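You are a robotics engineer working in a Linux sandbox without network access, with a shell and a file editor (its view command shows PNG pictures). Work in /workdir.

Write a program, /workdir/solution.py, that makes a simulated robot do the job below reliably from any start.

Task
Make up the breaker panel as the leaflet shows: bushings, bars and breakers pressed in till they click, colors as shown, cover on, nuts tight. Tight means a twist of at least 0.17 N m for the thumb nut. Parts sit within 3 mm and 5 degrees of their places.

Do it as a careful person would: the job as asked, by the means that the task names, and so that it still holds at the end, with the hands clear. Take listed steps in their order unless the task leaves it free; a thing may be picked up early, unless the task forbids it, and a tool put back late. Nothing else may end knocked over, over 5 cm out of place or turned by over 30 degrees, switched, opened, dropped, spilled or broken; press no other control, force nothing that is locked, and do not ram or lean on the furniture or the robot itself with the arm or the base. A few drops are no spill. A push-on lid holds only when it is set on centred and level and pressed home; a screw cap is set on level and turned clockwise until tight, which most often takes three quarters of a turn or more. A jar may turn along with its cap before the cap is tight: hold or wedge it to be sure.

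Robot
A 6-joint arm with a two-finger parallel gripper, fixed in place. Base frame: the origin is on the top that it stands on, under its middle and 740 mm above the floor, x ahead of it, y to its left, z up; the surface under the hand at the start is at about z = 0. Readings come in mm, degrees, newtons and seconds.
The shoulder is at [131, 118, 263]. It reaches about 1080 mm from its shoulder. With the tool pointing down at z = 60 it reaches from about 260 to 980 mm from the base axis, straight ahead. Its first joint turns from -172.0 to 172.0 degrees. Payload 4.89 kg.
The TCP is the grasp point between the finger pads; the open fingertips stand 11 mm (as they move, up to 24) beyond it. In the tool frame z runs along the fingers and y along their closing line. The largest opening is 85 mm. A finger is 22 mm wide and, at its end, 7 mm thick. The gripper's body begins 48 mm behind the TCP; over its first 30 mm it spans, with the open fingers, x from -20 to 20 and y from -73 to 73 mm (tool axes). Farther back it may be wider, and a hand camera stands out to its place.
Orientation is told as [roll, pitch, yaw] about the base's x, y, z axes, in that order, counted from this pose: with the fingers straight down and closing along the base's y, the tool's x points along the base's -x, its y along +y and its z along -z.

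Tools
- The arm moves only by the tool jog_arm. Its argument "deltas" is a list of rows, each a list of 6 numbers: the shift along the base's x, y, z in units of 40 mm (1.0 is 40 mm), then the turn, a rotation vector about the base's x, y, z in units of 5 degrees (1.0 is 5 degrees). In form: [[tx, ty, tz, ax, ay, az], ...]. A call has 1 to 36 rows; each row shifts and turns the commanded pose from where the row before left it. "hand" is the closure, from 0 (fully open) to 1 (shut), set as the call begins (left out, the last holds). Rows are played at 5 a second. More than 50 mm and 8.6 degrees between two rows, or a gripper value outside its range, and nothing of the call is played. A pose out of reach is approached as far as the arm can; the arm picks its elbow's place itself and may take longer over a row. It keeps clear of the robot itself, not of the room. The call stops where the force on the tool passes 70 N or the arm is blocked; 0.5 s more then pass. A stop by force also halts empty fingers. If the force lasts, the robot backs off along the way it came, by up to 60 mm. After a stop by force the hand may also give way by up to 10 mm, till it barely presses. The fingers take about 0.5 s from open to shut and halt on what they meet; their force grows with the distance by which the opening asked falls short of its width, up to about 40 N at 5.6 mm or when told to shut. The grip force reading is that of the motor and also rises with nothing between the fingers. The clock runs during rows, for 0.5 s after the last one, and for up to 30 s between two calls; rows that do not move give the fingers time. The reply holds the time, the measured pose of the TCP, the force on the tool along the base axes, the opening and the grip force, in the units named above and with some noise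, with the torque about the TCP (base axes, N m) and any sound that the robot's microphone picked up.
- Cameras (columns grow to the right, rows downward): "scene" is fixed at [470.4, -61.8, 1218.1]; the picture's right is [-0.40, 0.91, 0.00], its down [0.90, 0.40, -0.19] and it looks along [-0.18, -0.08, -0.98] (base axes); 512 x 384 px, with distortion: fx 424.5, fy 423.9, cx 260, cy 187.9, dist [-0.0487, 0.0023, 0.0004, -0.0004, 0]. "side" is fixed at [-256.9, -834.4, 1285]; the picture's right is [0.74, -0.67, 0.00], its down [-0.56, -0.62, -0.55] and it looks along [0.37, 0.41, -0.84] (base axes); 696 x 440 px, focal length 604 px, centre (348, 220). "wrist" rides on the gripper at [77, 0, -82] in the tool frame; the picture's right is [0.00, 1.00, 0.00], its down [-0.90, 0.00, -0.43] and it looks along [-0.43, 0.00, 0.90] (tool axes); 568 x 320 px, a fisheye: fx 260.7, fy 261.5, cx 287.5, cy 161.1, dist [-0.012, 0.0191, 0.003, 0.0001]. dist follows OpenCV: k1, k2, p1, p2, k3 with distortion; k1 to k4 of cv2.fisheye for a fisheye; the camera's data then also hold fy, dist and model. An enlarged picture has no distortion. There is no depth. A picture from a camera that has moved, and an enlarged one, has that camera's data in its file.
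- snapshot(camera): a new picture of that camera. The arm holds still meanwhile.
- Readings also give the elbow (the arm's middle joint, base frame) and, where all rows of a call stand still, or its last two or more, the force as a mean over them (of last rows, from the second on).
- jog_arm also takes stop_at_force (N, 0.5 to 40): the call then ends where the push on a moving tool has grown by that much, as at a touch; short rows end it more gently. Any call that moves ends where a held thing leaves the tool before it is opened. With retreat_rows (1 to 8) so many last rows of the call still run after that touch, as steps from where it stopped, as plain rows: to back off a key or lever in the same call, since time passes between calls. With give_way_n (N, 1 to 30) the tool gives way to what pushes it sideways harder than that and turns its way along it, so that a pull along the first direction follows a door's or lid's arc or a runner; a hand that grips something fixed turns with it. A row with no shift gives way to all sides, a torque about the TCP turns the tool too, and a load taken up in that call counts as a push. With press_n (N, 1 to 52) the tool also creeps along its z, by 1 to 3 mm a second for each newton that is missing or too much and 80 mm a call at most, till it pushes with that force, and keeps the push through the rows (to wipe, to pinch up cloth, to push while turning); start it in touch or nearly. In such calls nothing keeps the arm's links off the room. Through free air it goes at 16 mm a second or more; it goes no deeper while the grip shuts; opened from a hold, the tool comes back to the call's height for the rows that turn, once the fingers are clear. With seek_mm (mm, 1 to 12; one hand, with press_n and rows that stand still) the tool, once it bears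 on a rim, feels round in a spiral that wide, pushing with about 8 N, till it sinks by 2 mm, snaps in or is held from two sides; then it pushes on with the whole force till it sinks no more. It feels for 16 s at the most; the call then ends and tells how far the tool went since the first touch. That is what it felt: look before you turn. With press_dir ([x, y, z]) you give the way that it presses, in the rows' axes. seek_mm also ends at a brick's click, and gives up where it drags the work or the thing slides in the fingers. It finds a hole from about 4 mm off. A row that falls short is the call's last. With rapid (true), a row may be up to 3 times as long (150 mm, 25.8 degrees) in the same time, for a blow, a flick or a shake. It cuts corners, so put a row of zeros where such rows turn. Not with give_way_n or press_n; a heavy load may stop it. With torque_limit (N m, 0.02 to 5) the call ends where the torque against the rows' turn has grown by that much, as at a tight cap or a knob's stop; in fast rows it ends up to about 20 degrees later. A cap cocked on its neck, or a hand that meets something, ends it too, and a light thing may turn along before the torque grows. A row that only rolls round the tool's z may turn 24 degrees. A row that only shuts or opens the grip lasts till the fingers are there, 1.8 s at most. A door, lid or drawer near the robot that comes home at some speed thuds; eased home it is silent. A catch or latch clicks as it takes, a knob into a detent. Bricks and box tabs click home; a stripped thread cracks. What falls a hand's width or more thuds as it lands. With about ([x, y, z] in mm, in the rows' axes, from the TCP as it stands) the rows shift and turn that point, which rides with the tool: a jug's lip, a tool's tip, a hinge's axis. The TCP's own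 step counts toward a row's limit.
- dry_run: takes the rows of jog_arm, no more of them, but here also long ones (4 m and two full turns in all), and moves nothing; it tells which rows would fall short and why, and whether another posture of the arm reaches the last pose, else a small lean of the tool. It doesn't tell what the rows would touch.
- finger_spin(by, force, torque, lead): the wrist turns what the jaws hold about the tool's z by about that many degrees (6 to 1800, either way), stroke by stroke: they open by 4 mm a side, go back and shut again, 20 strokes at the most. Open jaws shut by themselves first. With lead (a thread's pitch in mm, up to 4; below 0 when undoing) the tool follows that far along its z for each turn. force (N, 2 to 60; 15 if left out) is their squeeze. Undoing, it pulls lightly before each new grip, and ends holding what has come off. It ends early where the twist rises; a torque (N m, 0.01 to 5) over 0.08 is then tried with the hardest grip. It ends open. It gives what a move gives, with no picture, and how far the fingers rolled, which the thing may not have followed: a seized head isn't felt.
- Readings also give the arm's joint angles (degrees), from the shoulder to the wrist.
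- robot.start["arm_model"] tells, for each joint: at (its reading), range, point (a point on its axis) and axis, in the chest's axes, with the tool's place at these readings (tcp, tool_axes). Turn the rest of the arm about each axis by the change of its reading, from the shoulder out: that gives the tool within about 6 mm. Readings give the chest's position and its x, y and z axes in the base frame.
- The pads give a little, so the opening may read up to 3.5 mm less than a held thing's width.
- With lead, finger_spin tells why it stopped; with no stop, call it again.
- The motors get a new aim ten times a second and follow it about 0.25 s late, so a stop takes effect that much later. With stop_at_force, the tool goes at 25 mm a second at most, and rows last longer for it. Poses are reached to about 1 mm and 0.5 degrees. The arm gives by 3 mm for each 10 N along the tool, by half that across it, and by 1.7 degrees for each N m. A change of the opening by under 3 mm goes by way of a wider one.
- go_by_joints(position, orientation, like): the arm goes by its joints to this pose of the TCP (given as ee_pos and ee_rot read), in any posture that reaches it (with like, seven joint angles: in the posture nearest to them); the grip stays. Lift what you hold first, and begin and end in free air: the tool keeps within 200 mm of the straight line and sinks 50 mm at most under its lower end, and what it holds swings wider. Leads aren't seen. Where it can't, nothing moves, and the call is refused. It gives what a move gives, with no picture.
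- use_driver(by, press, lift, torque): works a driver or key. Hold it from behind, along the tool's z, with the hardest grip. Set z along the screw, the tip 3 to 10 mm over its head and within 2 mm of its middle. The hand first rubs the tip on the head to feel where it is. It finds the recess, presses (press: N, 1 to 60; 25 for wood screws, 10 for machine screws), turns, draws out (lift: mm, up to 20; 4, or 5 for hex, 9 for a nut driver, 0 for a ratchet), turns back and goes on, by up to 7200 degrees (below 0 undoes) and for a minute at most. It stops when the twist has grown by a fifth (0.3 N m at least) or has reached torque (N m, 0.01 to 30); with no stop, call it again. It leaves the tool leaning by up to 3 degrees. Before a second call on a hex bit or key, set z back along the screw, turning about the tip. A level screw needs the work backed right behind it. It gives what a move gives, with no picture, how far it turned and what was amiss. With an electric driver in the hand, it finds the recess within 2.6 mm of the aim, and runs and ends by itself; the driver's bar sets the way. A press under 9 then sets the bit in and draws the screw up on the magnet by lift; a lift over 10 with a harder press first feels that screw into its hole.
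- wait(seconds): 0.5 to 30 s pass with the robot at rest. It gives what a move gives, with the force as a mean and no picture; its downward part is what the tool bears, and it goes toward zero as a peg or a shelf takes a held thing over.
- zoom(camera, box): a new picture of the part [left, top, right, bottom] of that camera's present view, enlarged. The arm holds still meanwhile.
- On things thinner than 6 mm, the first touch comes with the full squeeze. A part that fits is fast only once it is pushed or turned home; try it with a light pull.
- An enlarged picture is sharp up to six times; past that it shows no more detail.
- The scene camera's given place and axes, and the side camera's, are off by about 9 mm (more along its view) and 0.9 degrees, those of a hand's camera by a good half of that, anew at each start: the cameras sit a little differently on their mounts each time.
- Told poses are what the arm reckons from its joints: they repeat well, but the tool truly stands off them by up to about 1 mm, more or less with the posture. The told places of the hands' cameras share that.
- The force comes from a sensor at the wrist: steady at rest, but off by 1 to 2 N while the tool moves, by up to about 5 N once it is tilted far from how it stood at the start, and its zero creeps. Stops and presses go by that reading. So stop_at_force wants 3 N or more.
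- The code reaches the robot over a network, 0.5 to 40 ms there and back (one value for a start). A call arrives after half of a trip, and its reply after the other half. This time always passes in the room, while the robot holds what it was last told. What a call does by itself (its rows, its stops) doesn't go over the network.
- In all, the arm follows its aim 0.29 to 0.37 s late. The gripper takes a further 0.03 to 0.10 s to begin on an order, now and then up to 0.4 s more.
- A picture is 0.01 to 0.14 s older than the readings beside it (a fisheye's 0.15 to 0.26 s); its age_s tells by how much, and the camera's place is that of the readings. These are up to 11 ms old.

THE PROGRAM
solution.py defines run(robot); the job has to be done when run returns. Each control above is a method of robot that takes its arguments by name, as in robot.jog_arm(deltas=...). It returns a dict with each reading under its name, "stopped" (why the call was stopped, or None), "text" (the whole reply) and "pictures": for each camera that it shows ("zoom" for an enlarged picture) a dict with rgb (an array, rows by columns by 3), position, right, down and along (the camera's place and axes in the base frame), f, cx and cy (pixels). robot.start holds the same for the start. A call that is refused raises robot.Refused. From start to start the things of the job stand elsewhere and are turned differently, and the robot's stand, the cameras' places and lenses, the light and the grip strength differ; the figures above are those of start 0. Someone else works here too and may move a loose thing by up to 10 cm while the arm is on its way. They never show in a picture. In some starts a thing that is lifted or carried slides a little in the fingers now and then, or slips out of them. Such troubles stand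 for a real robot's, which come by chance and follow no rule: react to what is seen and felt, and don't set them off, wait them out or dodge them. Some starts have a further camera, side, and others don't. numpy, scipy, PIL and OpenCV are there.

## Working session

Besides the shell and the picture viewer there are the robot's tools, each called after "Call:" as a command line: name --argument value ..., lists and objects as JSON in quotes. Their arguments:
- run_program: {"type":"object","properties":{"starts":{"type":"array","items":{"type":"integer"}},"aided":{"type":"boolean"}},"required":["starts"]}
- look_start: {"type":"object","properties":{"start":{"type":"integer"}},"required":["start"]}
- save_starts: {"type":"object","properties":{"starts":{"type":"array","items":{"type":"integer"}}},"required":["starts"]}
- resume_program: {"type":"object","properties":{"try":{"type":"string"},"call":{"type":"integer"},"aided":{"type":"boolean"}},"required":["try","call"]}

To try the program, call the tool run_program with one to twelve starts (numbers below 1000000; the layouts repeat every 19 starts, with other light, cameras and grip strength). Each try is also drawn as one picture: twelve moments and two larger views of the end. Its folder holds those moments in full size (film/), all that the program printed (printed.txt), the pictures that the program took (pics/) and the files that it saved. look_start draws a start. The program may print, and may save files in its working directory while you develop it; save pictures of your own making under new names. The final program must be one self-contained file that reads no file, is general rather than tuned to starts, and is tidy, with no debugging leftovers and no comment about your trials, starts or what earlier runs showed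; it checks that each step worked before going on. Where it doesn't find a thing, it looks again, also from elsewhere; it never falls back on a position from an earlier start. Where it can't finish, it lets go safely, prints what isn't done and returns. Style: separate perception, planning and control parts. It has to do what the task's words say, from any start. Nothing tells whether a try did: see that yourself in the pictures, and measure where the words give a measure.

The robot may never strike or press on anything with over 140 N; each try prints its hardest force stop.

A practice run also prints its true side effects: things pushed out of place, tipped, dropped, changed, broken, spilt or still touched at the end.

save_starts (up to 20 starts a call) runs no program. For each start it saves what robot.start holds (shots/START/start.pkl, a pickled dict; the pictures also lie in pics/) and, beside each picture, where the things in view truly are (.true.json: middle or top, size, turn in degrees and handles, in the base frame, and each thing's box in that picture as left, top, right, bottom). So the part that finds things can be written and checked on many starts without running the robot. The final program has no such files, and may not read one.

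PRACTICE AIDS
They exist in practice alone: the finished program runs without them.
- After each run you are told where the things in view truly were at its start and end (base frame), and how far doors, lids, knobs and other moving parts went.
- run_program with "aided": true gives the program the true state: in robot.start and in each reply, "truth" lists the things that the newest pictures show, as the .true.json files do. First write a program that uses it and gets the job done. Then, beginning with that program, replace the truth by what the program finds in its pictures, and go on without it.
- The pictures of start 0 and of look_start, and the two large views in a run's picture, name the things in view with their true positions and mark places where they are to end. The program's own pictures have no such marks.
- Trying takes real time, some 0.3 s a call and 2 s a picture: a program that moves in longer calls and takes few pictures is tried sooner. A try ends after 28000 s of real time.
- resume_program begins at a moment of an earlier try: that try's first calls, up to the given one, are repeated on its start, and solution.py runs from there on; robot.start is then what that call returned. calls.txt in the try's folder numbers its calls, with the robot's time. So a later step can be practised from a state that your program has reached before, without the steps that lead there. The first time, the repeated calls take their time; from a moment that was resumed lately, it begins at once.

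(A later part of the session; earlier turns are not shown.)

```bash
cd /workdir && wc -l src/*.py && cat src/d_planning.py
```

```text
   218 src/a_geometry.py
   289 src/b_models.py
   572 src/c_perception.py
   533 src/d_planning.py
   180 src/e_control.py
   611 src/f_job.py
  2403 total


# ======================================================================================
# Planning
# ======================================================================================

SHOULDER = np.array([60.0, 0.0, 263.0])
UPPER_ARM, FOREARM, SIDE_STEP, WRIST, HAND = 425.0, 392.0, 134.0, 100.0, 242.0
JOINT_LIMITS = np.array([(-160, 160), (-50, 108), (15, 157.5), (-64, 270), (-165, 165), (-171, 171)], float)
MAST_FOOT, MAST_RADIUS = np.array([-80.0, -173.0]), 57.0
HOVER, CARRY_HEIGHT, STROKE, BAR_ROLL = 90.0, 110.0, 80.0, 8.0
ROUTE_HEIGHTS = (95, 110, 125, 155, 190, 230, 280, 340, 410)
WALK = np.linspace(0, 1, 6)[:, None]


def joints_for(pose, flipped):
    """The six joint angles for a pose of the tool, with the wrist flipped or not; None if it is out of reach."""
    centre, sign = pose[:3, 3] - HAND * pose[:3, 2] - SHOULDER, -1 if flipped else 1
    radius = np.hypot(*centre[:2])
    if radius < SIDE_STEP + 20:
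        return None
    pan = np.degrees(np.arctan2(centre[1], centre[0]) - np.arcsin(SIDE_STEP / radius))
    back = turn("z", -pan)[:3, :3]
    x_axis, y_axis, z_axis = (back @ pose[:3, :3]).T
    link = np.arctan2(sign * z_axis[0], sign * z_axis[2]) - np.pi / 2
    along = np.array([np.sin(link), 0, np.cos(link)])
    out, _, up = back @ centre - WRIST * along
    cosine = (out ** 2 + up ** 2 - UPPER_ARM ** 2 - FOREARM ** 2) / (2 * UPPER_ARM * FOREARM)
    if abs(cosine) > 1:
        return None
    elbow = np.arccos(cosine)
    lift = np.arctan2(out, up) - np.arctan2(FOREARM * np.sin(elbow), UPPER_ARM + FOREARM * cosine)
    pitch = (np.degrees(lift + elbow - link) + 166) % 360 - 76
    return np.array([pan, np.degrees(lift), np.degrees(elbow), pitch, sign * np.degrees(np.arccos(z_axis[1])),
                     np.degrees(np.arctan2(along @ y_axis, -along @ x_axis))])


def leeway(joints):
    """How far the joints are from the nearest of their limits."""
    return -180.0 if joints is None else float(np.minimum(joints - JOINT_LIMITS[:, 0], JOINT_LIMITS[:, 1] - joints).min())


def posture(joints):
    """The tool's pose, and the arm's links from the base outward as rows of balls (x, y, z, radius)."""
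    lift, elbow, pitch, swing, roll = np.radians(joints[1:])
    plane, side = turn("z", joints[0])[:3, :3], turn("z", joints[0])[:3, 1]

    def ray(angle):
        return plane @ [np.sin(angle), 0, np.cos(angle)]

    link = lift + elbow + np.pi / 2 - pitch
    bend = SHOULDER + UPPER_ARM * ray(lift)
    wrist = bend + FOREARM * ray(lift + elbow)
    centre = wrist + SIDE_STEP * side + WRIST * ray(link)
    z_axis = np.cos(swing) * side + np.sin(swing) * ray(link + np.pi / 2)
    x_axis = -np.cos(roll) * ray(link) - np.sin(roll) * np.cross(z_axis, ray(link))
    pose = shift(*(centre + HAND * z_axis))
    pose[:3, :3] = np.c_[x_axis, np.cross(z_axis, x_axis), z_axis]
    middle = (bend + wrist) / 2 + 7 * side
    links = [(SHOULDER - 150 * UP, SHOULDER, 72), (SHOULDER, SHOULDER + 160 * side, 62),
             (SHOULDER + 138 * side, bend + 138 * side, 54), (bend + 27 * side, bend + 147 * side, 55),
             (bend + 7 * side, middle, 38), (middle, wrist + 7 * side, 38), (wrist - 13 * side, wrist + 127 * side, 40),
             (centre - 110 * ray(link), centre, 42), (centre - 25 * z_axis, centre + 80 * z_axis, 42)]
    return pose, np.array([np.c_[start + WALK * (end - start), np.full(len(WALK), radius)] for start, end, radius in links])


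def solids(shape):
    """A shape's boxes, with each drum as three boxes turned against each other."""
    found = [(np.eye(4), *box) for box in shape.boxes]
    for (radius, bottom, top), angle in itertools.product(shape.drums, (0, 60, 120)):
        found.append((turn("z", angle), np.array([-radius, -0.58 * radius, bottom]), np.array([radius, 0.58 * radius, top])))
    return found


@functools.lru_cache(maxsize=None)
def hand_points(opening):
    shapes = (gripper_shape(opening), CAMERA_HOUSING)
    return np.vstack([shape.points for shape in shapes] + [shape.corners() for shape in shapes])


def drawn_in(pose, distance):
    return shift(*distance * unit((SHOULDER - pose[:3, 3])[:2])) @ pose


class Space:
    """Tells how far the arm, with its hand open so wide and what it holds, stays from the things around it.

    With some slack it may come that much nearer to the robot's own body, which the robot keeps clear of anyway.
    """

    def __init__(self, things, opening, load=None, slack=0.0):
        boxes = [(inverse(pose @ place), low, high) for shape, pose in things for place, low, high in solids(shape)]
        self.frames, self.lows, self.highs = (np.array(column) for column in zip(*boxes))
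        self.hand, self.slack = hand_points(round(opening)), slack
        if load is not None:
            self.hand = np.vstack([self.hand, apply(load.pose, load.kind.shape.points[::2])])

    def distances(self, points, chosen=slice(None)):
        frames = self.frames[chosen]
        local = points @ frames[:, :3, :3].transpose(0, 2, 1) + frames[:, None, :3, 3]
        outside = np.maximum(np.maximum(self.lows[chosen, None] - local, local - self.highs[chosen, None]), 0)
        return np.sqrt((outside ** 2).sum(2))

    def clearance(self, joints):
        if leeway(joints) < -self.slack / 4:
            return -1.0
        pose, links = posture(joints)
        hand, outer, inner = apply(pose, self.hand), links[3:].reshape(-1, 4), links[:7].reshape(-1, 4)
        if (np.linalg.norm(outer[:, :2] - MAST_FOOT, axis=1) - outer[:, 3]).min() < MAST_RADIUS - self.slack:
            return -1.0
        if (cdist(hand, inner[:, :3]) - inner[:, 3]).min() < 27 - self.slack:
            return -1.0
        return float(min((self.distances(outer[:, :3]) - outer[:, 3]).min() - 8, self.hand_gap(pose)))

    def hand_gap(self, pose):
        hand = apply(pose, self.hand)
        return float(self.distances(hand, self.distances(hand[::25]).min(1) < 110).min(initial=60))

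    def gap(self, pose, flipped):
        return self.clearance(joints_for(pose, flipped))

    def bottom(self, pose):
        return apply(pose, self.hand)[:, 2].min()

    def lifted(self, pose, height):
        """The pose, raised if need be till the hand and its load are wholly above a height."""
        return raised(pose, max(0.0, height - self.bottom(pose)))

    def route(self, start, goal, flipped, bows=(0,), heights=ROUTE_HEIGHTS):
        """Legs, each a list of poses, that lead up, across and down to the goal; None if there are none.

        The way across is the lowest that is clear. It goes by the joints, bowed toward the base by one of some amounts.
        """
        for margin, height, bow in itertools.product((20, 8), heights, bows):
            ends = [self.lifted(pose, height) for pose in (start, goal)]
            first, last = (joints_for(pose, flipped) for pose in ends)
            if min(leeway(first), leeway(last)) < -self.slack / 4:
                continue
            count = int(max(apart(*ends)[0] / 22, np.abs(last - first).max() / 4)) + 2
            shares = np.linspace(0, 1, count)
            across = [drawn_in(posture(first + share * (last - first))[0], bow * np.sin(np.pi * share)) for share in shares]
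            across = [raised(pose, level - self.bottom(pose)) for pose, level in zip(across, np.linspace(*map(self.bottom, ends), count))]
            upright = [raised(low, dz) for low, high in zip((start, goal), ends) for dz in np.arange(30, high[2, 3] - low[2, 3], 30)]
            margins = np.full(count, margin)
            margins[[0, -1]] = 3
            if all(self.gap(pose, flipped) >= least for pose, least in zip(across + upright, [*margins] + [3] * len(upright))):
                return [[ends[0]], across, [goal]]
        return None


def bearing(point):
    return float(np.degrees(np.arctan2(point[1] - SHOULDER[1], point[0] - SHOULDER[0])))


def hub(scene, flipped):
    """A pose in free air, over the panel once that is known, at which the wrist has room to flip."""
    place = SHOULDER + [400, 0, 130] if scene.panel is None else apply(scene.panel, [45, 0, 245])
    return shift(*place) @ turn("z", bearing(place) - 25 + 180 * flipped) @ TOOL_DOWN


def plan_routes(scene, space, start, goal, flipped):
    """Chains of legs that lead to a goal: the direct one, a higher one, and one by way of the hub, as far as there are such."""
    for heights in (ROUTE_HEIGHTS, ROUTE_HEIGHTS[4:]):
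        legs = space.route(start, goal, flipped, (0, 50, 100) if apart(start, goal)[0] > 200 else (0,), heights)
        if legs is None:
            break
        yield legs
    halves = [space.route(*ends, flipped) for ends in ((start, hub(scene, flipped)), (hub(scene, flipped), goal))]
    if all(halves):
        yield sum(halves, [])


def plan_retreats(space, start, flipped):
    """The poses near a cramped one that are reached without coming closer to anything, the roomiest first."""
    least = min(space.hand_gap(start), 3.0)
    ways = [[shift(*distance * way) @ start for distance in (8, 20, 35, 50)] for way in sphere(30)]
    ends = [way[-1] for way in ways if all(space.hand_gap(pose) >= least for pose in way) and space.gap(way[-1], flipped) > 0]
    return sorted(ends, key=lambda pose: -space.gap(pose, flipped) - 3 * min(10, leeway(joints_for(pose, flipped)))
                  - 0.1 * np.hypot(*(pose[:3, 3] - SHOULDER)[:2]))


def camera_station(target, distance, azimuth, slant):
    """The tool's pose at which the camera looks at a target, heading along the azimuth and slanted from straight down."""
    pose = turn("z", azimuth) @ turn("y", 25.4 - slant) @ TOOL_DOWN
    camera = pose @ CAMERA_IN_TOOL
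    pose[:3, 3] = np.asarray(target) - distance * camera[:3, 2] - camera[:3, 3]
    return pose


def plan_stations(scene, target, distance, azimuth, slant):
    """Poses from which the camera sees a target, the nearest to the wished station first."""
    space = Space(scene.things(), 85)
    changes = itertools.product((0, 40, 90, 160, 240), (0, 20, -20, 45, -45, 90, -90, 135, -135), (0, 12, -12, 25, -25))
    for farther, around, steeper in sorted(changes, key=lambda change: change[0] + abs(change[1]) + 3 * abs(change[2])):
        station = camera_station(target, distance + farther, azimuth + around, slant + steeper)
        eye = (station @ CAMERA_IN_TOOL)[:3, 3]
        sight = [target + 0.35 * (eye - target), eye]
        if space.gap(station, False) >= 25 and not any(hidden(shape, pose, *sight) for shape, pose in scene.fixtures()):
            yield station


def hidden(shape, pose, point, eye):
    return shape.hides(apply(inverse(pose), [point]), apply(inverse(pose), eye))[0]


def plan_search(scene, lead):
    """The points to look around for a lost part: where it was lost, the panel, and then the table from there outward."""
    spots = lattice(np.arange(0, 1000, 200), np.arange(-900, 901, 200), 0)
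    spots = [spot for spot in spots if scene.within_ground(spot) > -130 and 230 < np.hypot(*(spot - SHOULDER)[:2]) < 850]
    spots += list(apply(scene.panel, [[0, 85, 0], [0, -85, 0]]))
    spots.sort(key=lambda spot: np.hypot(*(spot - lead)[:2]))
    return [np.r_[spot[:2], 30.0] for spot in [lead, *spots]]


def grip(kind, yaw, lean=0.0, along=0.0):
    """The tool's pose in a part's frame. It closes along y at yaw 0 and leans about its closing line."""
    height = kind.grip_height + 9 * abs(np.sin(np.radians(lean)))
    return (shift(kind.grip_offset, along, height) @ turn("z", yaw) @ turn("y", lean) @ TOOL_DOWN
            @ shift(z=-fingertip_reach(kind.grip_width)))


def tool_for(goal, held, kind, near):
    """The tool's pose that brings a held part to a goal; of the equal ones, the nearest to a given pose."""
    poses = (goal @ turn("z", angle) @ inverse(held) for angle in kind.symmetries())
    return max(poses, key=lambda pose: np.trace(pose[:3, :3].T @ near[:3, :3]))


@dataclass(eq=False)
class Step:
    """A part's place in the panel's frame, and how the tool best stands when it brings the part there."""
    kind: Kind
    label: str
    place: np.ndarray
    yaw: float
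    lean: float = 0.0
    done: bool = False

    def __str__(self):
        return f"{self.kind.name} {self.label}"


def list_steps(breakers):
    steps = [Step(FEEDER_BUSHING, "in hole 1", shift(*HOLES[0], FLOOR_Z - 7), -143, 22)]
    steps += [Step(CABLE_BUSHING, f"in hole {n + 1}", shift(*HOLES[n], FLOOR_Z - 7), 0) for n in (1, 2, 3)]
    steps += [Step(CABLE_BUSHING, "in hole 5", shift(*HOLES[4], FLOOR_Z - 7), -44, -25)]
    steps += [Step(kind, "in its seat", shift(*seat, FLOOR_Z), -90) for kind, seat in zip((NEUTRAL_BAR, GROUND_BAR), BAR_SEATS)]
    slot = 0
    for kind in breakers:
        steps.append(Step(kind, f"in slot {slot + 1}", shift(0, SLOT_Y[slot:slot + kind.slots].mean(), DECK_Z), -90))
        slot += kind.slots
    steps.append(Step(COVER, "on the studs", shift(z=COVER_Z), -90))
    return steps + [Step(NUT, "on the left stud", shift(0, STUD_Y, NUT_Z), -55, 14),
                    Step(NUT, "on the right stud", shift(0, -STUD_Y, NUT_Z), -90)]


@dataclass
class Pinch:
    """A way to hold a part: the tool's pose in the part's frame as it closes and once the pads have squared the part."""
    grasp: np.ndarray
    hold: np.ndarray
    width: float
    opening: float


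@dataclass
class Transfer:
    """How a part is moved: the pinch, the side that the wrist is on and the tool's pose at the goal."""
    part: Part
    pinch: Pinch
    flipped: bool
    place: np.ndarray = None

    @property
    def tool(self):
        return self.part.pose @ self.pinch.grasp

    def hover(self, scene):
        return Space(scene.fixtures(), self.pinch.opening).lifted(raised(backed(self.tool, 40), HOVER - 40), 95)

    def spaces(self, scene):
        things = scene.things(self.part)
        return Space(things, self.pinch.opening), Space(things, self.pinch.width, Part(self.part.kind, inverse(self.pinch.hold)))

    def can_take(self, scene):
        empty, loaded = self.spaces(scene)
        ends = [(empty, self.hover(scene)), (loaded, drawn_clear(loaded, backed(self.tool, 30)))]
        return not scene.has_failed(self.tool) and all(space.route(pose, hub(scene, self.flipped), self.flipped) for space, pose in ends)

    def can_bring(self, scene):
        empty, loaded = self.spaces(scene)
        return all(space.route(loaded.lifted(self.place, CARRY_HEIGHT), hub(scene, self.flipped), self.flipped) for space in (loaded, empty))


def drawn_clear(space, tool):
    """The tool's pose moved sideways, if need be, till what it holds can rise past the robot's pedestal."""
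    pedestal = Space([(PEDESTAL, np.eye(4))], 0)
    for distance, angle in itertools.product((0, 20, 40, 60, 90), (0, -90, 90)):
        moved = shift(*distance * turn("z", angle)[:3, 0]) @ tool
        rises = all(pedestal.distances(apply(raised(moved, dz), space.hand)).min() > 10 for dz in (20, 45, 70))
        if rises and (distance == 0 or space.hand_gap(moved) > 3):
            return moved
    return tool


def grasp_choices(step):
    """Triples of a cost, a grasp and the matching pose of the tool in the frame of the place."""
    kind = step.kind
    if kind.period == 0:
        return [(0, grip(kind, yaw, step.lean), grip(kind, step.yaw, step.lean)) for yaw in range(0, 360, 15)]
    leans = {"bar": (0, 10, -10, 20, -20), "breaker": (0, 7, -7, 14, -14, 20, -20)}.get(kind.family, (0,))
    alongs = (0, 15, -15, 30, -30) if kind.family == "bar" else (0,)
    return [(0.5 * abs(lean) + 0.5 * abs(along) + 0.02 * abs(wrap(yaw + spin - step.yaw)),
             grip(kind, yaw, lean, along), turn("z", spin) @ grip(kind, yaw, lean, along))
            for yaw, lean, along, spin in itertools.product((90, -90), leans, alongs, range(0, 360, int(kind.period)))]


def plan_fit(scene, step, parts):
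    """The easiest way to take one of some parts and bring it to its place in the panel, or None."""
    def gap(room, pose, side, depth):
        return min(room.gap(raised(pose, depth), side), room.gap(room.lifted(raised(pose, HOVER), 115), side))

    kind, goal, choices = step.kind, scene.panel @ step.place, []
    place_space = Space(scene.fixtures(), kind.grip_width)
    for part in parts:
        space = Space(scene.things(part, table=False), kind.grip_width + 18)
        for (cost, grasp, local), side in itertools.product(grasp_choices(step), (False, True)):
            start, end = joints_for(part.pose @ grasp, side), joints_for(goal @ local, side)
            if min(leeway(start), leeway(end)) < 0 or gap(place_space, goal @ local, side, 45) <= 0:
                continue
            room = min(gap(space, part.pose @ grasp, side, 0), space.hand_gap(backed(part.pose @ grasp, 25)))
            if room > 1.5:
                cost += 6 * side + 3 * max(0, 12 - room) + 0.01 * (abs(end[5] - start[5]) + apart(part.pose, goal)[0])
                choices.append((cost, Transfer(part, Pinch(grasp, grasp, kind.grip_width, kind.grip_width + 18), side, goal @ local)))
    choices.sort(key=lambda choice: choice[0])
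    return next((transfer for _, transfer in choices[:30] if transfer.can_take(scene) and transfer.can_bring(scene)), None)


PAD = lattice(np.arange(-10, 11, 2), 0, np.arange(-29, 0, 2))
THROAT_DEPTH, THROAT_HALF_WIDTH = 42.0, 22.0    # behind the fingertips, where the fingers' inner links begin


def yaw_of(closing):
    return float(np.degrees(np.arctan2(-closing[0], closing[1])))


def jams(pose, kind):
    """Whether a part, its pose given from the fingertips, reaches in between the fingers' inner links."""
    x, _, z = apply(pose, kind.shape.points).T
    return bool(np.any((np.abs(x) < THROAT_HALF_WIDTH) & (z < -THROAT_DEPTH)))


def covered(pads, half, level):
    """Where a closing pad, its pose given in a slab's frame, meets the slab's face that lies at some level."""
    points = apply(pads, PAD)
    points += np.outer((level - points[:, 1]) / pads[1, 1], pads[:3, 1])
    return points[np.all(np.abs(points[:, ::2]) <= half[::2], axis=1)]


def pinches(part):
    """Ways to pinch a part however it lies, with their costs. The closing line may be rolled out of square with its faces."""
    kind = part.kind
    rolls = range(-32, 33, 8 if kind.family == "bar" else 16) if kind.period else [0]
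    depths = {"bar": (3, 1.5, 0), "breaker": (3,)}.get(kind.family, (3, -1))
    for (frame, half), sign, roll in itertools.product(kind.slabs, (-1, 1), rolls):
        closing, width = sign * (part.pose @ frame)[:3, 1], 2 * half[1]
        slope = np.degrees(np.arcsin(np.clip(closing[2], -1, 1)))
        if abs(slope + roll) > 42:
            continue
        aims = lattice(*(np.linspace(3 - size, size - 3, min(7, int(size / 8) * 2 + 3)) if size > 5 else 0 for size in half * [1, 0, 1]))
        back, centre = shift(z=-fingertip_reach(width)), apply(inverse(frame), kind.bounds.mean(0))
        for lean in range(-40, 61, 10):
            grasp, hold = (inverse(part.pose @ frame) @ turn("z", yaw_of(closing)) @ turn("x", angle) @ turn("y", lean) @ TOOL_DOWN
                           for angle in (slope + roll, slope))
            for aim, depth in itertools.product(aims, depths):
                grasp[:3, 3], hold[:3, 3] = aim + depth * grasp[:3, 2], aim + depth * hold[:3, 2]
                contact = min((covered(grasp, half, side * half[1]) for side in (-1, 1)), key=len)
                if len(contact) >= 9 and not jams(inverse(frame @ hold), kind):
                    lever = np.linalg.norm((centre - contact.mean(0))[::2])
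                    cost = 400 / len(contact) + 0.3 * lever + 0.8 * abs(roll) + 0.2 * abs(slope + roll) + (lean / 20) ** 2
                    yield cost, Pinch(frame @ grasp @ back, frame @ hold @ back, width, min(85, width + 14 + 0.3 * abs(roll)))


def free_spots(scene, part, count=4):
    """The roomiest places on the table for a part."""
    spots = lattice(np.arange(0, 900, 25), np.arange(-800, 800, 25), scene.table[2, 3])
    reach = np.linalg.norm((spots - SHOULDER)[:, :2], axis=1)
    spots = spots[(reach > 280) & (reach < 720) & (scene.within_ground(spots) > 0.6 * part.kind.radius)]
    space = Space(scene.things(part, table=False), 0)
    room = np.min([space.distances(spots + z * UP).min(0) for z in (10, 80, 160)] + [scene.within_ground(spots) + 60], axis=0)
    room = np.minimum(room, 170) - 0.15 * np.abs(np.linalg.norm((spots - SHOULDER)[:, :2], axis=1) - 480)
    for _ in range(count):
        best = spots[room.argmax()]
        room[np.linalg.norm(spots - best, axis=1) < 110] = -1e3
        yield best


def placements(scene, part, pinch, up, flipped):
    """Poses in which a pinched part can be laid on the table with a direction of its own pointing up."""
    rest = part.kind.laid(up)
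    arm_space = Space(scene.things(part), pinch.opening)
    part_space = Space(scene.things(part, table=False), pinch.opening, Part(part.kind, inverse(pinch.hold)))
    for spot, around in itertools.product(free_spots(scene, part), (0, 30, -30, 60, -60, 90, -90, 135, -135, 180)):
        goal = shift(*spot) @ turn("z", bearing(spot) + around + 180 * flipped - yaw_of((rest @ pinch.hold)[:3, 1])) @ rest
        tool = goal @ pinch.hold
        hand = apply(tool, part_space.hand)
        if scene.within_ground(hand[hand[:, 2] < 140]).min() < -50:
            continue
        if part_space.hand_gap(tool) > 15 and all(arm_space.gap(backed(tool, dz), flipped) > 0.5 for dz in (0, 40, 90)):
            yield goal


def regrasps(part):
    """Pairs of a pinch and the direction of the part's that it can bring up, those first that get it nearest to upright."""
    kind, options = part.kind, []
    ranks, ups = (np.array(column) for column in zip(*kind.rests))
    floors = (kind.corners @ ups.T).min(0)
    hand = functools.lru_cache()(lambda width: np.vstack([gripper_shape(width).corners(), CAMERA_HOUSING.corners()]))
    for cost, pinch in pinches(part):
        heights = (apply(pinch.hold, hand(pinch.width)) @ ups.T).min(0) - floors
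        leans = np.degrees(np.arccos(np.clip(-ups @ pinch.hold[:3, 2], -1, 1)))
        costs = 100 * ranks + (leans / 20) ** 2 + 60 * np.abs(ups @ pinch.hold[:3, 1]) + 1e3 * ((heights < 1.5) | (leans > 62))
        if costs.min() < 1e3:
            narrow = replace(pinch, opening=pinch.width + 0.55 * (pinch.opening - pinch.width))
            options += [(cost + costs.min() + extra, one, ups[costs.argmin()]) for extra, one in ((0, pinch), (20, narrow))]
    return [option[1:] for option in sorted(options, key=lambda option: option[0])]


def plan_relocation(scene, part, step):
    """A way to put a part on a free spot of the table: upright and fit to be taken for its step, or else a turn nearer to that."""
    space, refused = functools.lru_cache()(lambda opening, without: Space(scene.things(without), opening)), set()
    for pinch, up in regrasps(part):
        tool, around = part.pose @ pinch.grasp, space(round(pinch.opening), None)
        sort = (*tool[:3, :3].round(1).ravel(), *np.round(tool[:3, 3] / 25), *up)
        if sort in refused or not all(around.hand_gap(backed(tool, dz)) > 1.5 for dz in (0, 12, 25, 40)) or scene.has_failed(tool):
            continue
        if not all(space(round(opening), part).hand_gap(tool) > 0.5 for opening in np.linspace(pinch.width + 1, pinch.opening, 4)[:3]):
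            continue
        refused.add(sort)
        for transfer in (Transfer(part, pinch, side) for side in (False, True)):
            if not (around.gap(tool, transfer.flipped) > 0 and transfer.can_take(scene)):
                continue
            for goal in itertools.islice(placements(scene, part, pinch, up, transfer.flipped), 12):
                transfer.place = goal @ pinch.hold
                if transfer.can_bring(scene) and (up[2] < 1 or can_fit_from(scene, step, part, goal)):
                    return transfer
    return None


def plan_return(scene, load, tool, opening, flipped):
    """A pose of the tool at which its load stands on a free spot the way up that it is held; None if there is none."""
    hold, up = inverse(load.pose), max((up for _, up in load.kind.rests), key=lambda up: up @ (tool @ load.pose)[2, :3])
    loaded = Space(scene.things(), opening, load)
    for goal in placements(scene, load, Pinch(hold, hold, opening, min(85, opening + 14)), up, flipped):
        if any(plan_routes(scene, loaded, backed(tool, 30), loaded.lifted(goal @ hold, CARRY_HEIGHT), flipped)):
            return goal @ hold
    return None


def can_fit_from(scene, step, part, pose):
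    after = copy.copy(scene)
    after.loose = [other for other in scene.loose if other is not part]
    return plan_fit(after, step, [Part(part.kind, pose)]) is not None


def plan_press(scene, step, part):
    """The pose at which the shut fingers have pressed a part home and the side that the wrist is on; None if there is none."""
    space, roll = Space(scene.things(part), 0), BAR_ROLL * (step.kind.family == "bar")
    top = scene.panel @ step.place @ shift(*step.kind.press_point) @ turn("y", roll)
    for side, (yaw, lean) in itertools.product((False, True), ((step.yaw, step.lean), (step.yaw + 180, -step.lean))):
        tool = top @ turn("z", yaw) @ turn("y", lean) @ TOOL_DOWN @ shift(z=-fingertip_reach(0))
        if not scene.has_failed(tool) and space.gap(raised(tool, 1), side) > 0 and space.route(raised(tool, HOVER), hub(scene, side), side):
            return tool, side
    return None


def drags(scene, part):
    """Shifts along the table that give a part no less room overhead, the best first. One that is blocked may roll it over."""
    things, points = scene.things(part, table=False), apply(part.pose, part.kind.shape.points) + 2.5 * UP
    space, found = Space(things, 0), []
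    cone = np.vstack([radius * sphere(25)[sphere(25)[:, 2] > 0.2] for radius in (30, 60, 100)])

    def sunk(way):
        return max(0, -min(shape.distance(apply(inverse(pose), points + way)).min() for shape, pose in things))

    def room(point):
        cramps = [np.hypot(*(point - SHOULDER)[:2]) - 360, scene.within_ground(point) + 20]
        return np.minimum(space.distances(point + cone).min(0), 25).mean() + 0.02 * np.minimum(cramps, 0).sum()

    for angle in range(0, 360, 45):
        way = turn("z", heading(scene.panel) + angle)[:3, 0]
        free = len(list(itertools.takewhile(lambda run: sunk(run * way) < sunk(0) + 1, range(1, 61))))
        way = way * (60 if free == 60 else 0.7 * free if free > 7 else 20)
        found.append((room(part.middle + way * (1 if free > 7 else 0.3)) - room(part.middle), way))
    return [way for gain, way in sorted(found, key=lambda option: -option[0]) if gain > -0.2]


def bearings(part):
    """Points on top of a part that a finger can bear on: at its middle and, on a long one, toward its ends."""
    points, extent = apply(part.pose, part.kind.shape.points), np.ptp(part.kind.bounds, axis=0)
    along = part.pose[:3, extent.argmax()]
    for share in (0, 0.3, -0.3) if extent.max() > 100 else (0,):
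        near = points[np.abs((points - part.middle) @ along - share * extent.max()) < max(12, np.median(extent) / 2)]
        yield near[near[:, 2] > near[:, 2].max() - 2].mean(0)


def course(way):
    """The direction of a shift along the table, as a pose."""
    return turn("z", yaw_of(way))


def plan_drag(scene, part):
    """Where the shut fingers bear on a part, how far they draw it for more room, and the wrist's side; None if they can't."""
    space = Space(scene.things(part, table=False), 0)
    stances = [turn("yx", slant) @ TOOL_DOWN for slant in lattice([0, 10, -10, 22, -22, 35, -35], [0, 15, -15, 30, -30], 0)[:, :2] if 0 in slant]
    stances = [stance @ shift(*np.clip(60 * stance[2, :2], [-10, -6], [10, 6])) for stance in sorted(stances, key=lambda one: one[2, 2])]
    stances += [shift(aside) @ TOOL_DOWN for aside in (8, 12)]
    ways = [way for way in drags(scene, part) if not scene.has_failed(course(way))]
    for way, top, stance, yaw, side in itertools.product(ways, list(bearings(part)), stances, range(0, 360, 45), (False, True)):
        tool = shift(*top) @ turn("z", heading(scene.panel) + yaw) @ stance @ shift(z=-fingertip_reach(0))
        path = [shift(*share * way) @ raised(tool, dz) for share, dz in ((0, 0), (0.5, 0), (1, 0), (0, 40), (1, 40))]
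        if all(space.gap(pose, side) > 1.5 for pose in path) and all(space.route(pose, hub(scene, side), side) for pose in path[3:]):
            return tool, way, side
    return None


def plan_strokes(scene, step, flipped):
    """The tool's pose at the start of each stroke on a nut, and the side that the wrist is on."""
    space, middle = Space(scene.fixtures(), 30), 16.0 * np.sign(step.place[1, 3])
    for side, yaw in itertools.product((flipped, not flipped), (-90, 90)):
        arc = [scene.panel @ step.place @ grip(NUT, yaw + middle + spin) for spin in np.linspace(STROKE / 2, -STROKE / 2, 7)]
        if all(space.gap(raised(pose, dz), side) > 0 for pose in arc for dz in (0, 30)):
            return arc[0], side
    raise Trouble("the hand can't turn the nut")
```

```bash
cd /workdir && cat src/e_control.py && cat ed.py && cat st.py
```

```text
# ======================================================================================
# Control
# ======================================================================================

class Trouble(Exception):
    """A move did not work out; it may be tried again."""


class Unreachable(Trouble):
    """The arm can't get to a pose."""


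class Defeat(Exception):
    """The job can't be finished."""


STILL = [0.0] * 6
ROW_UNITS = np.array([40.0] * 3 + [5.0] * 3)


def rows_along(poses, pace):
    """Rows of at most `pace` mm along a chain of poses, with a gentle start and end."""
    lengths = [max(distance / pace, angle / 7.0, 1e-6) for distance, angle in map(apart, poses, poses[1:])]
    marks = np.r_[0, np.cumsum(lengths)]
    shares = np.ones(int(marks[-1]) + 2 if marks[-1] > 1 else 1)
    shares[[0, -1]] = 0.5
    stops = np.minimum(np.r_[0, np.cumsum(shares)] * marks[-1] / shares.sum(), marks[-1])
    chain = np.array(poses)
    places = np.array([np.interp(stops, marks, column) for column in chain[:, :3, 3].T]).T
    turns = Slerp(marks, Rotation.from_matrix(chain[:, :3, :3]))(stops)
    return (np.c_[np.diff(places, axis=0), (turns[1:] * turns[:-1].inv()).as_rotvec(degrees=True)] / ROW_UNITS).tolist()


def closure(opening):
    return float(np.clip(1 - opening / 85.5, 0, 1))


def split_drifts(drifts):
    """The camera's told places differ from the tool's by a shift in the base frame and by one in the tool's.

    From pairs of the tool's axes and that difference: the first shift, and what is left unexplained of the last pair.
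    """
    matrix = np.vstack([np.diag([0.1, 0.1, 2.0, 0.1, 0.1, 0.1])] + [np.c_[np.eye(3), axes] for axes, _ in drifts])
    values = np.concatenate([np.zeros(6)] + [drift for _, drift in drifts])
    fit = least_squares(lambda shifts: matrix @ shifts - values, np.zeros(6), lambda _: matrix.copy(), loss="soft_l1", f_scale=0.3)
    return fit.x[:3], float(np.linalg.norm(fit.fun[-3:]))


class Arm:
    """The robot's controls, in terms of poses. It keeps the last reading and notes the sounds."""

    def __init__(self, robot):
        self.robot, self.reading, self.lens = robot, robot.start, Lens()
        self.fisheye = robot.start["pictures"]["wrist"]
        self.drifts, self.sounds = [], []
        self.offset = np.zeros(3)   # from the tool's told places to the frame of the pictures, which is the one used
        self.load = None        # the part in the fingers, with its pose in the tool's frame
        self.load_width = 0.0

    @property
    def told_pose(self):
        return shift(*self.reading["ee_pos"]) @ turn("xyz", self.reading["ee_rot"]) @ TOOL_DOWN

    @property
    def pose(self):
        return shift(*self.offset) @ self.told_pose

    @property
    def opening(self):
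        return self.reading["grip_width"]

    @property
    def flipped(self):
        return self.reading["joint angles"][5] < 0

    def call(self, control, **arguments):
        try:
            self.reading = getattr(self.robot, control)(**arguments)
        except self.robot.Refused as refusal:
            raise Trouble(f"{control} was refused: {refusal}")
        self.sounds += [line for line in self.reading["text"].splitlines() if line.startswith("heard")]
        return self.reading["stopped"]

    def holds_load(self):
        return self.load is not None and self.opening > max(3.0, self.load_width - 4.0)

    def check_load(self):
        if self.load and not self.holds_load():
            raise Trouble(f"the {self.load.kind.name} slipped out of the fingers")

    def heard(self, *words):
        return any(word in sound for sound in self.sounds for word in words)

    def jog(self, rows, **options):
        """Play rows; returns why they were stopped, or None."""
        for start in range(0, len(rows), 36):
            stopped = self.call("jog_arm", deltas=rows[start:start + 36], **options)
            if stopped:
                return stopped
        return None

    def reaches(self, poses):
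        """Whether the robot itself holds that the arm can pass through some poses."""
        chain = [self.pose] + [poses[index] for index in np.linspace(len(poses) - 1, 0, min(36, len(poses))).astype(int)[::-1]]
        try:
            reply = self.robot.dry_run(deltas=[(step / ROW_UNITS).tolist() for step in map(difference, chain, chain[1:])])
        except self.robot.Refused:
            return False
        return "would fall short" not in reply["text"]

    def follow(self, legs, pace=45.0, **options):
        """Pass through free air along legs of poses, and check the arrival."""
        rows, here = [], self.pose
        for leg in legs:
            if max(apart(here, leg[-1])) > 0.2:
                rows += rows_along([here, *leg], pace) + [STILL]
                here = leg[-1]
        stopped = self.jog(rows or [STILL], **options)
        self.check_load()
        distance, angle = apart(self.pose, here)
        if stopped:
            raise Trouble(f"the arm was stopped: {stopped}")
        if distance > 6 or angle > 3:
            raise Unreachable(f"the arm fell short by {distance:.0f} mm and {angle:.0f} degrees")

    def move(self, goal, pace=45.0, **options):
        self.follow([[goal]], pace, **options)

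    def rise(self, height, pace=30.0):
        self.move(raised(self.pose, height), pace)

    def settle(self, goal, tolerance=0.4):
        """Trim away what the joints' friction leaves of a move."""
        for _ in range(4):
            error = difference(self.pose, goal)
            if np.hypot(*error[:2]) < tolerance and abs(error[2]) < 1 and np.abs(error[3:]).max() < 0.5:
                break
            self.jog([(0.6 * error / ROW_UNITS).tolist()])

    def touch(self, goal, force, pace=4.0):
        """Move slowly toward a goal; true if something was touched on the way."""
        stopped = self.jog(rows_along([self.pose, goal], pace), stop_at_force=force)
        self.check_load()
        return bool(stopped)

    def press(self, force, seconds=1.0, **options):
        return self.jog([STILL] * round(5 * seconds), press_n=force, press_dir=[0, 0, -1], **options)

    def ease(self):
        """Take the push off what the hand presses on."""
        if self.reading["force"][2] > 3:
            self.jog(rows_along([self.pose, raised(self.pose, 0.3 * self.reading["force"][2])], 10))

    def set_opening(self, opening):
        self.jog([STILL] * 2, hand=closure(opening))

    def go_by_joints(self, goal, joints):
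        self.call("go_by_joints", position=(goal[:3, 3] - self.offset).tolist(), like=np.insert(joints, 2, 0).tolist(),
                  orientation=Rotation.from_matrix((goal @ TOOL_DOWN)[:3, :3]).as_euler("xyz", degrees=True).tolist())

    def picture(self, target, radius):
        """An enlarged view of the things within a radius of a point, taken with the arm at rest."""
        for _ in range(3):
            self.call("wait", seconds=0.5)
            local = apply(inverse(self.pose @ CAMERA_IN_TOOL), target)
            distance, size = np.linalg.norm(local), np.array(self.fisheye["rgb"].shape[1::-1])
            half = np.minimum(np.arctan(radius / distance) * self.fisheye["f"], size * [0.37, 0.5])
            middle = unit(local[:2]) * np.arccos(local[2] / distance) * self.fisheye["f"] + [self.fisheye["cx"], self.fisheye["cy"]]
            middle = np.clip(middle, half, size - half)
            reply = self.robot.zoom(camera="wrist", box=[int(edge) for edge in np.r_[middle - half, middle + half]])
            view = View(reply["pictures"]["zoom"], self.lens, distance)
            drift = difference(self.told_pose @ CAMERA_IN_TOOL, view.told)
            self.drifts.append((self.told_pose[:3, :3], drift[:3]))
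            self.offset, unexplained = split_drifts(self.drifts)
            if unexplained < 0.7 and np.linalg.norm(drift[3:]) < 0.25:
                break
        view.screen([(gripper_shape(self.opening), self.pose), (PEDESTAL, np.eye(4))])
        return view
def sub(p,*pairs):
    s=open(p).read()
    for a,b in zip(pairs[::2],pairs[1::2]):
        assert a in s,(p,a); s=s.replace(a,b)
    open(p,'w').write(s)
def between(p,a,b,new):
    s=open(p).read(); i=s.index(a); j=s.index(b,i) if b else len(s); open(p,'w').write(s[:i]+new+s[j:])
A,B,C,D,E,F=('/workdir/src/'+n+'.py' for n in ('a_geometry','b_models','c_perception','d_planning','e_control','f_job'))
from dev import *
import re
def load(run,name=None):
    if '_' not in run: run='028_start'+run
    name=name or 'a%d'%max(int(re.search(r'state_a(\d+)',f)[1]) for f in glob.glob(f'/workdir/runs/{run}/state_a*.pkl'))
    d=state(run+'/../'+run,name); sc=Scene(); sc.panel,sc.leaflet,sc.ground=d['panel'],d['leaflet'],d['ground']
    sc.loose=[Part(ALLK[n],p,s) for n,p,s in d['loose']]; sc.fitted=[Part(ALLK[n],p,s) for n,p,s in d['fitted']]
    steps=list_steps([ALLK[n] for n in d['order']])
    for s,x in zip(steps,d['done']): s.done=x
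    d['run']=run
    return sc,[s for s in steps if not s.done],d
def mk(kind,middle,up,long):
    """bar-like pose from its middle, the part's direction that is up and the heading of its y axis"""
    R=resting(unit(np.array(up,float))); R=turn('z',long-yaw_of(R[:3,1]))@R
    return Part(kind,shift(*(np.array(middle)-apply(R,kind.bounds.mean(0))))@R)
```

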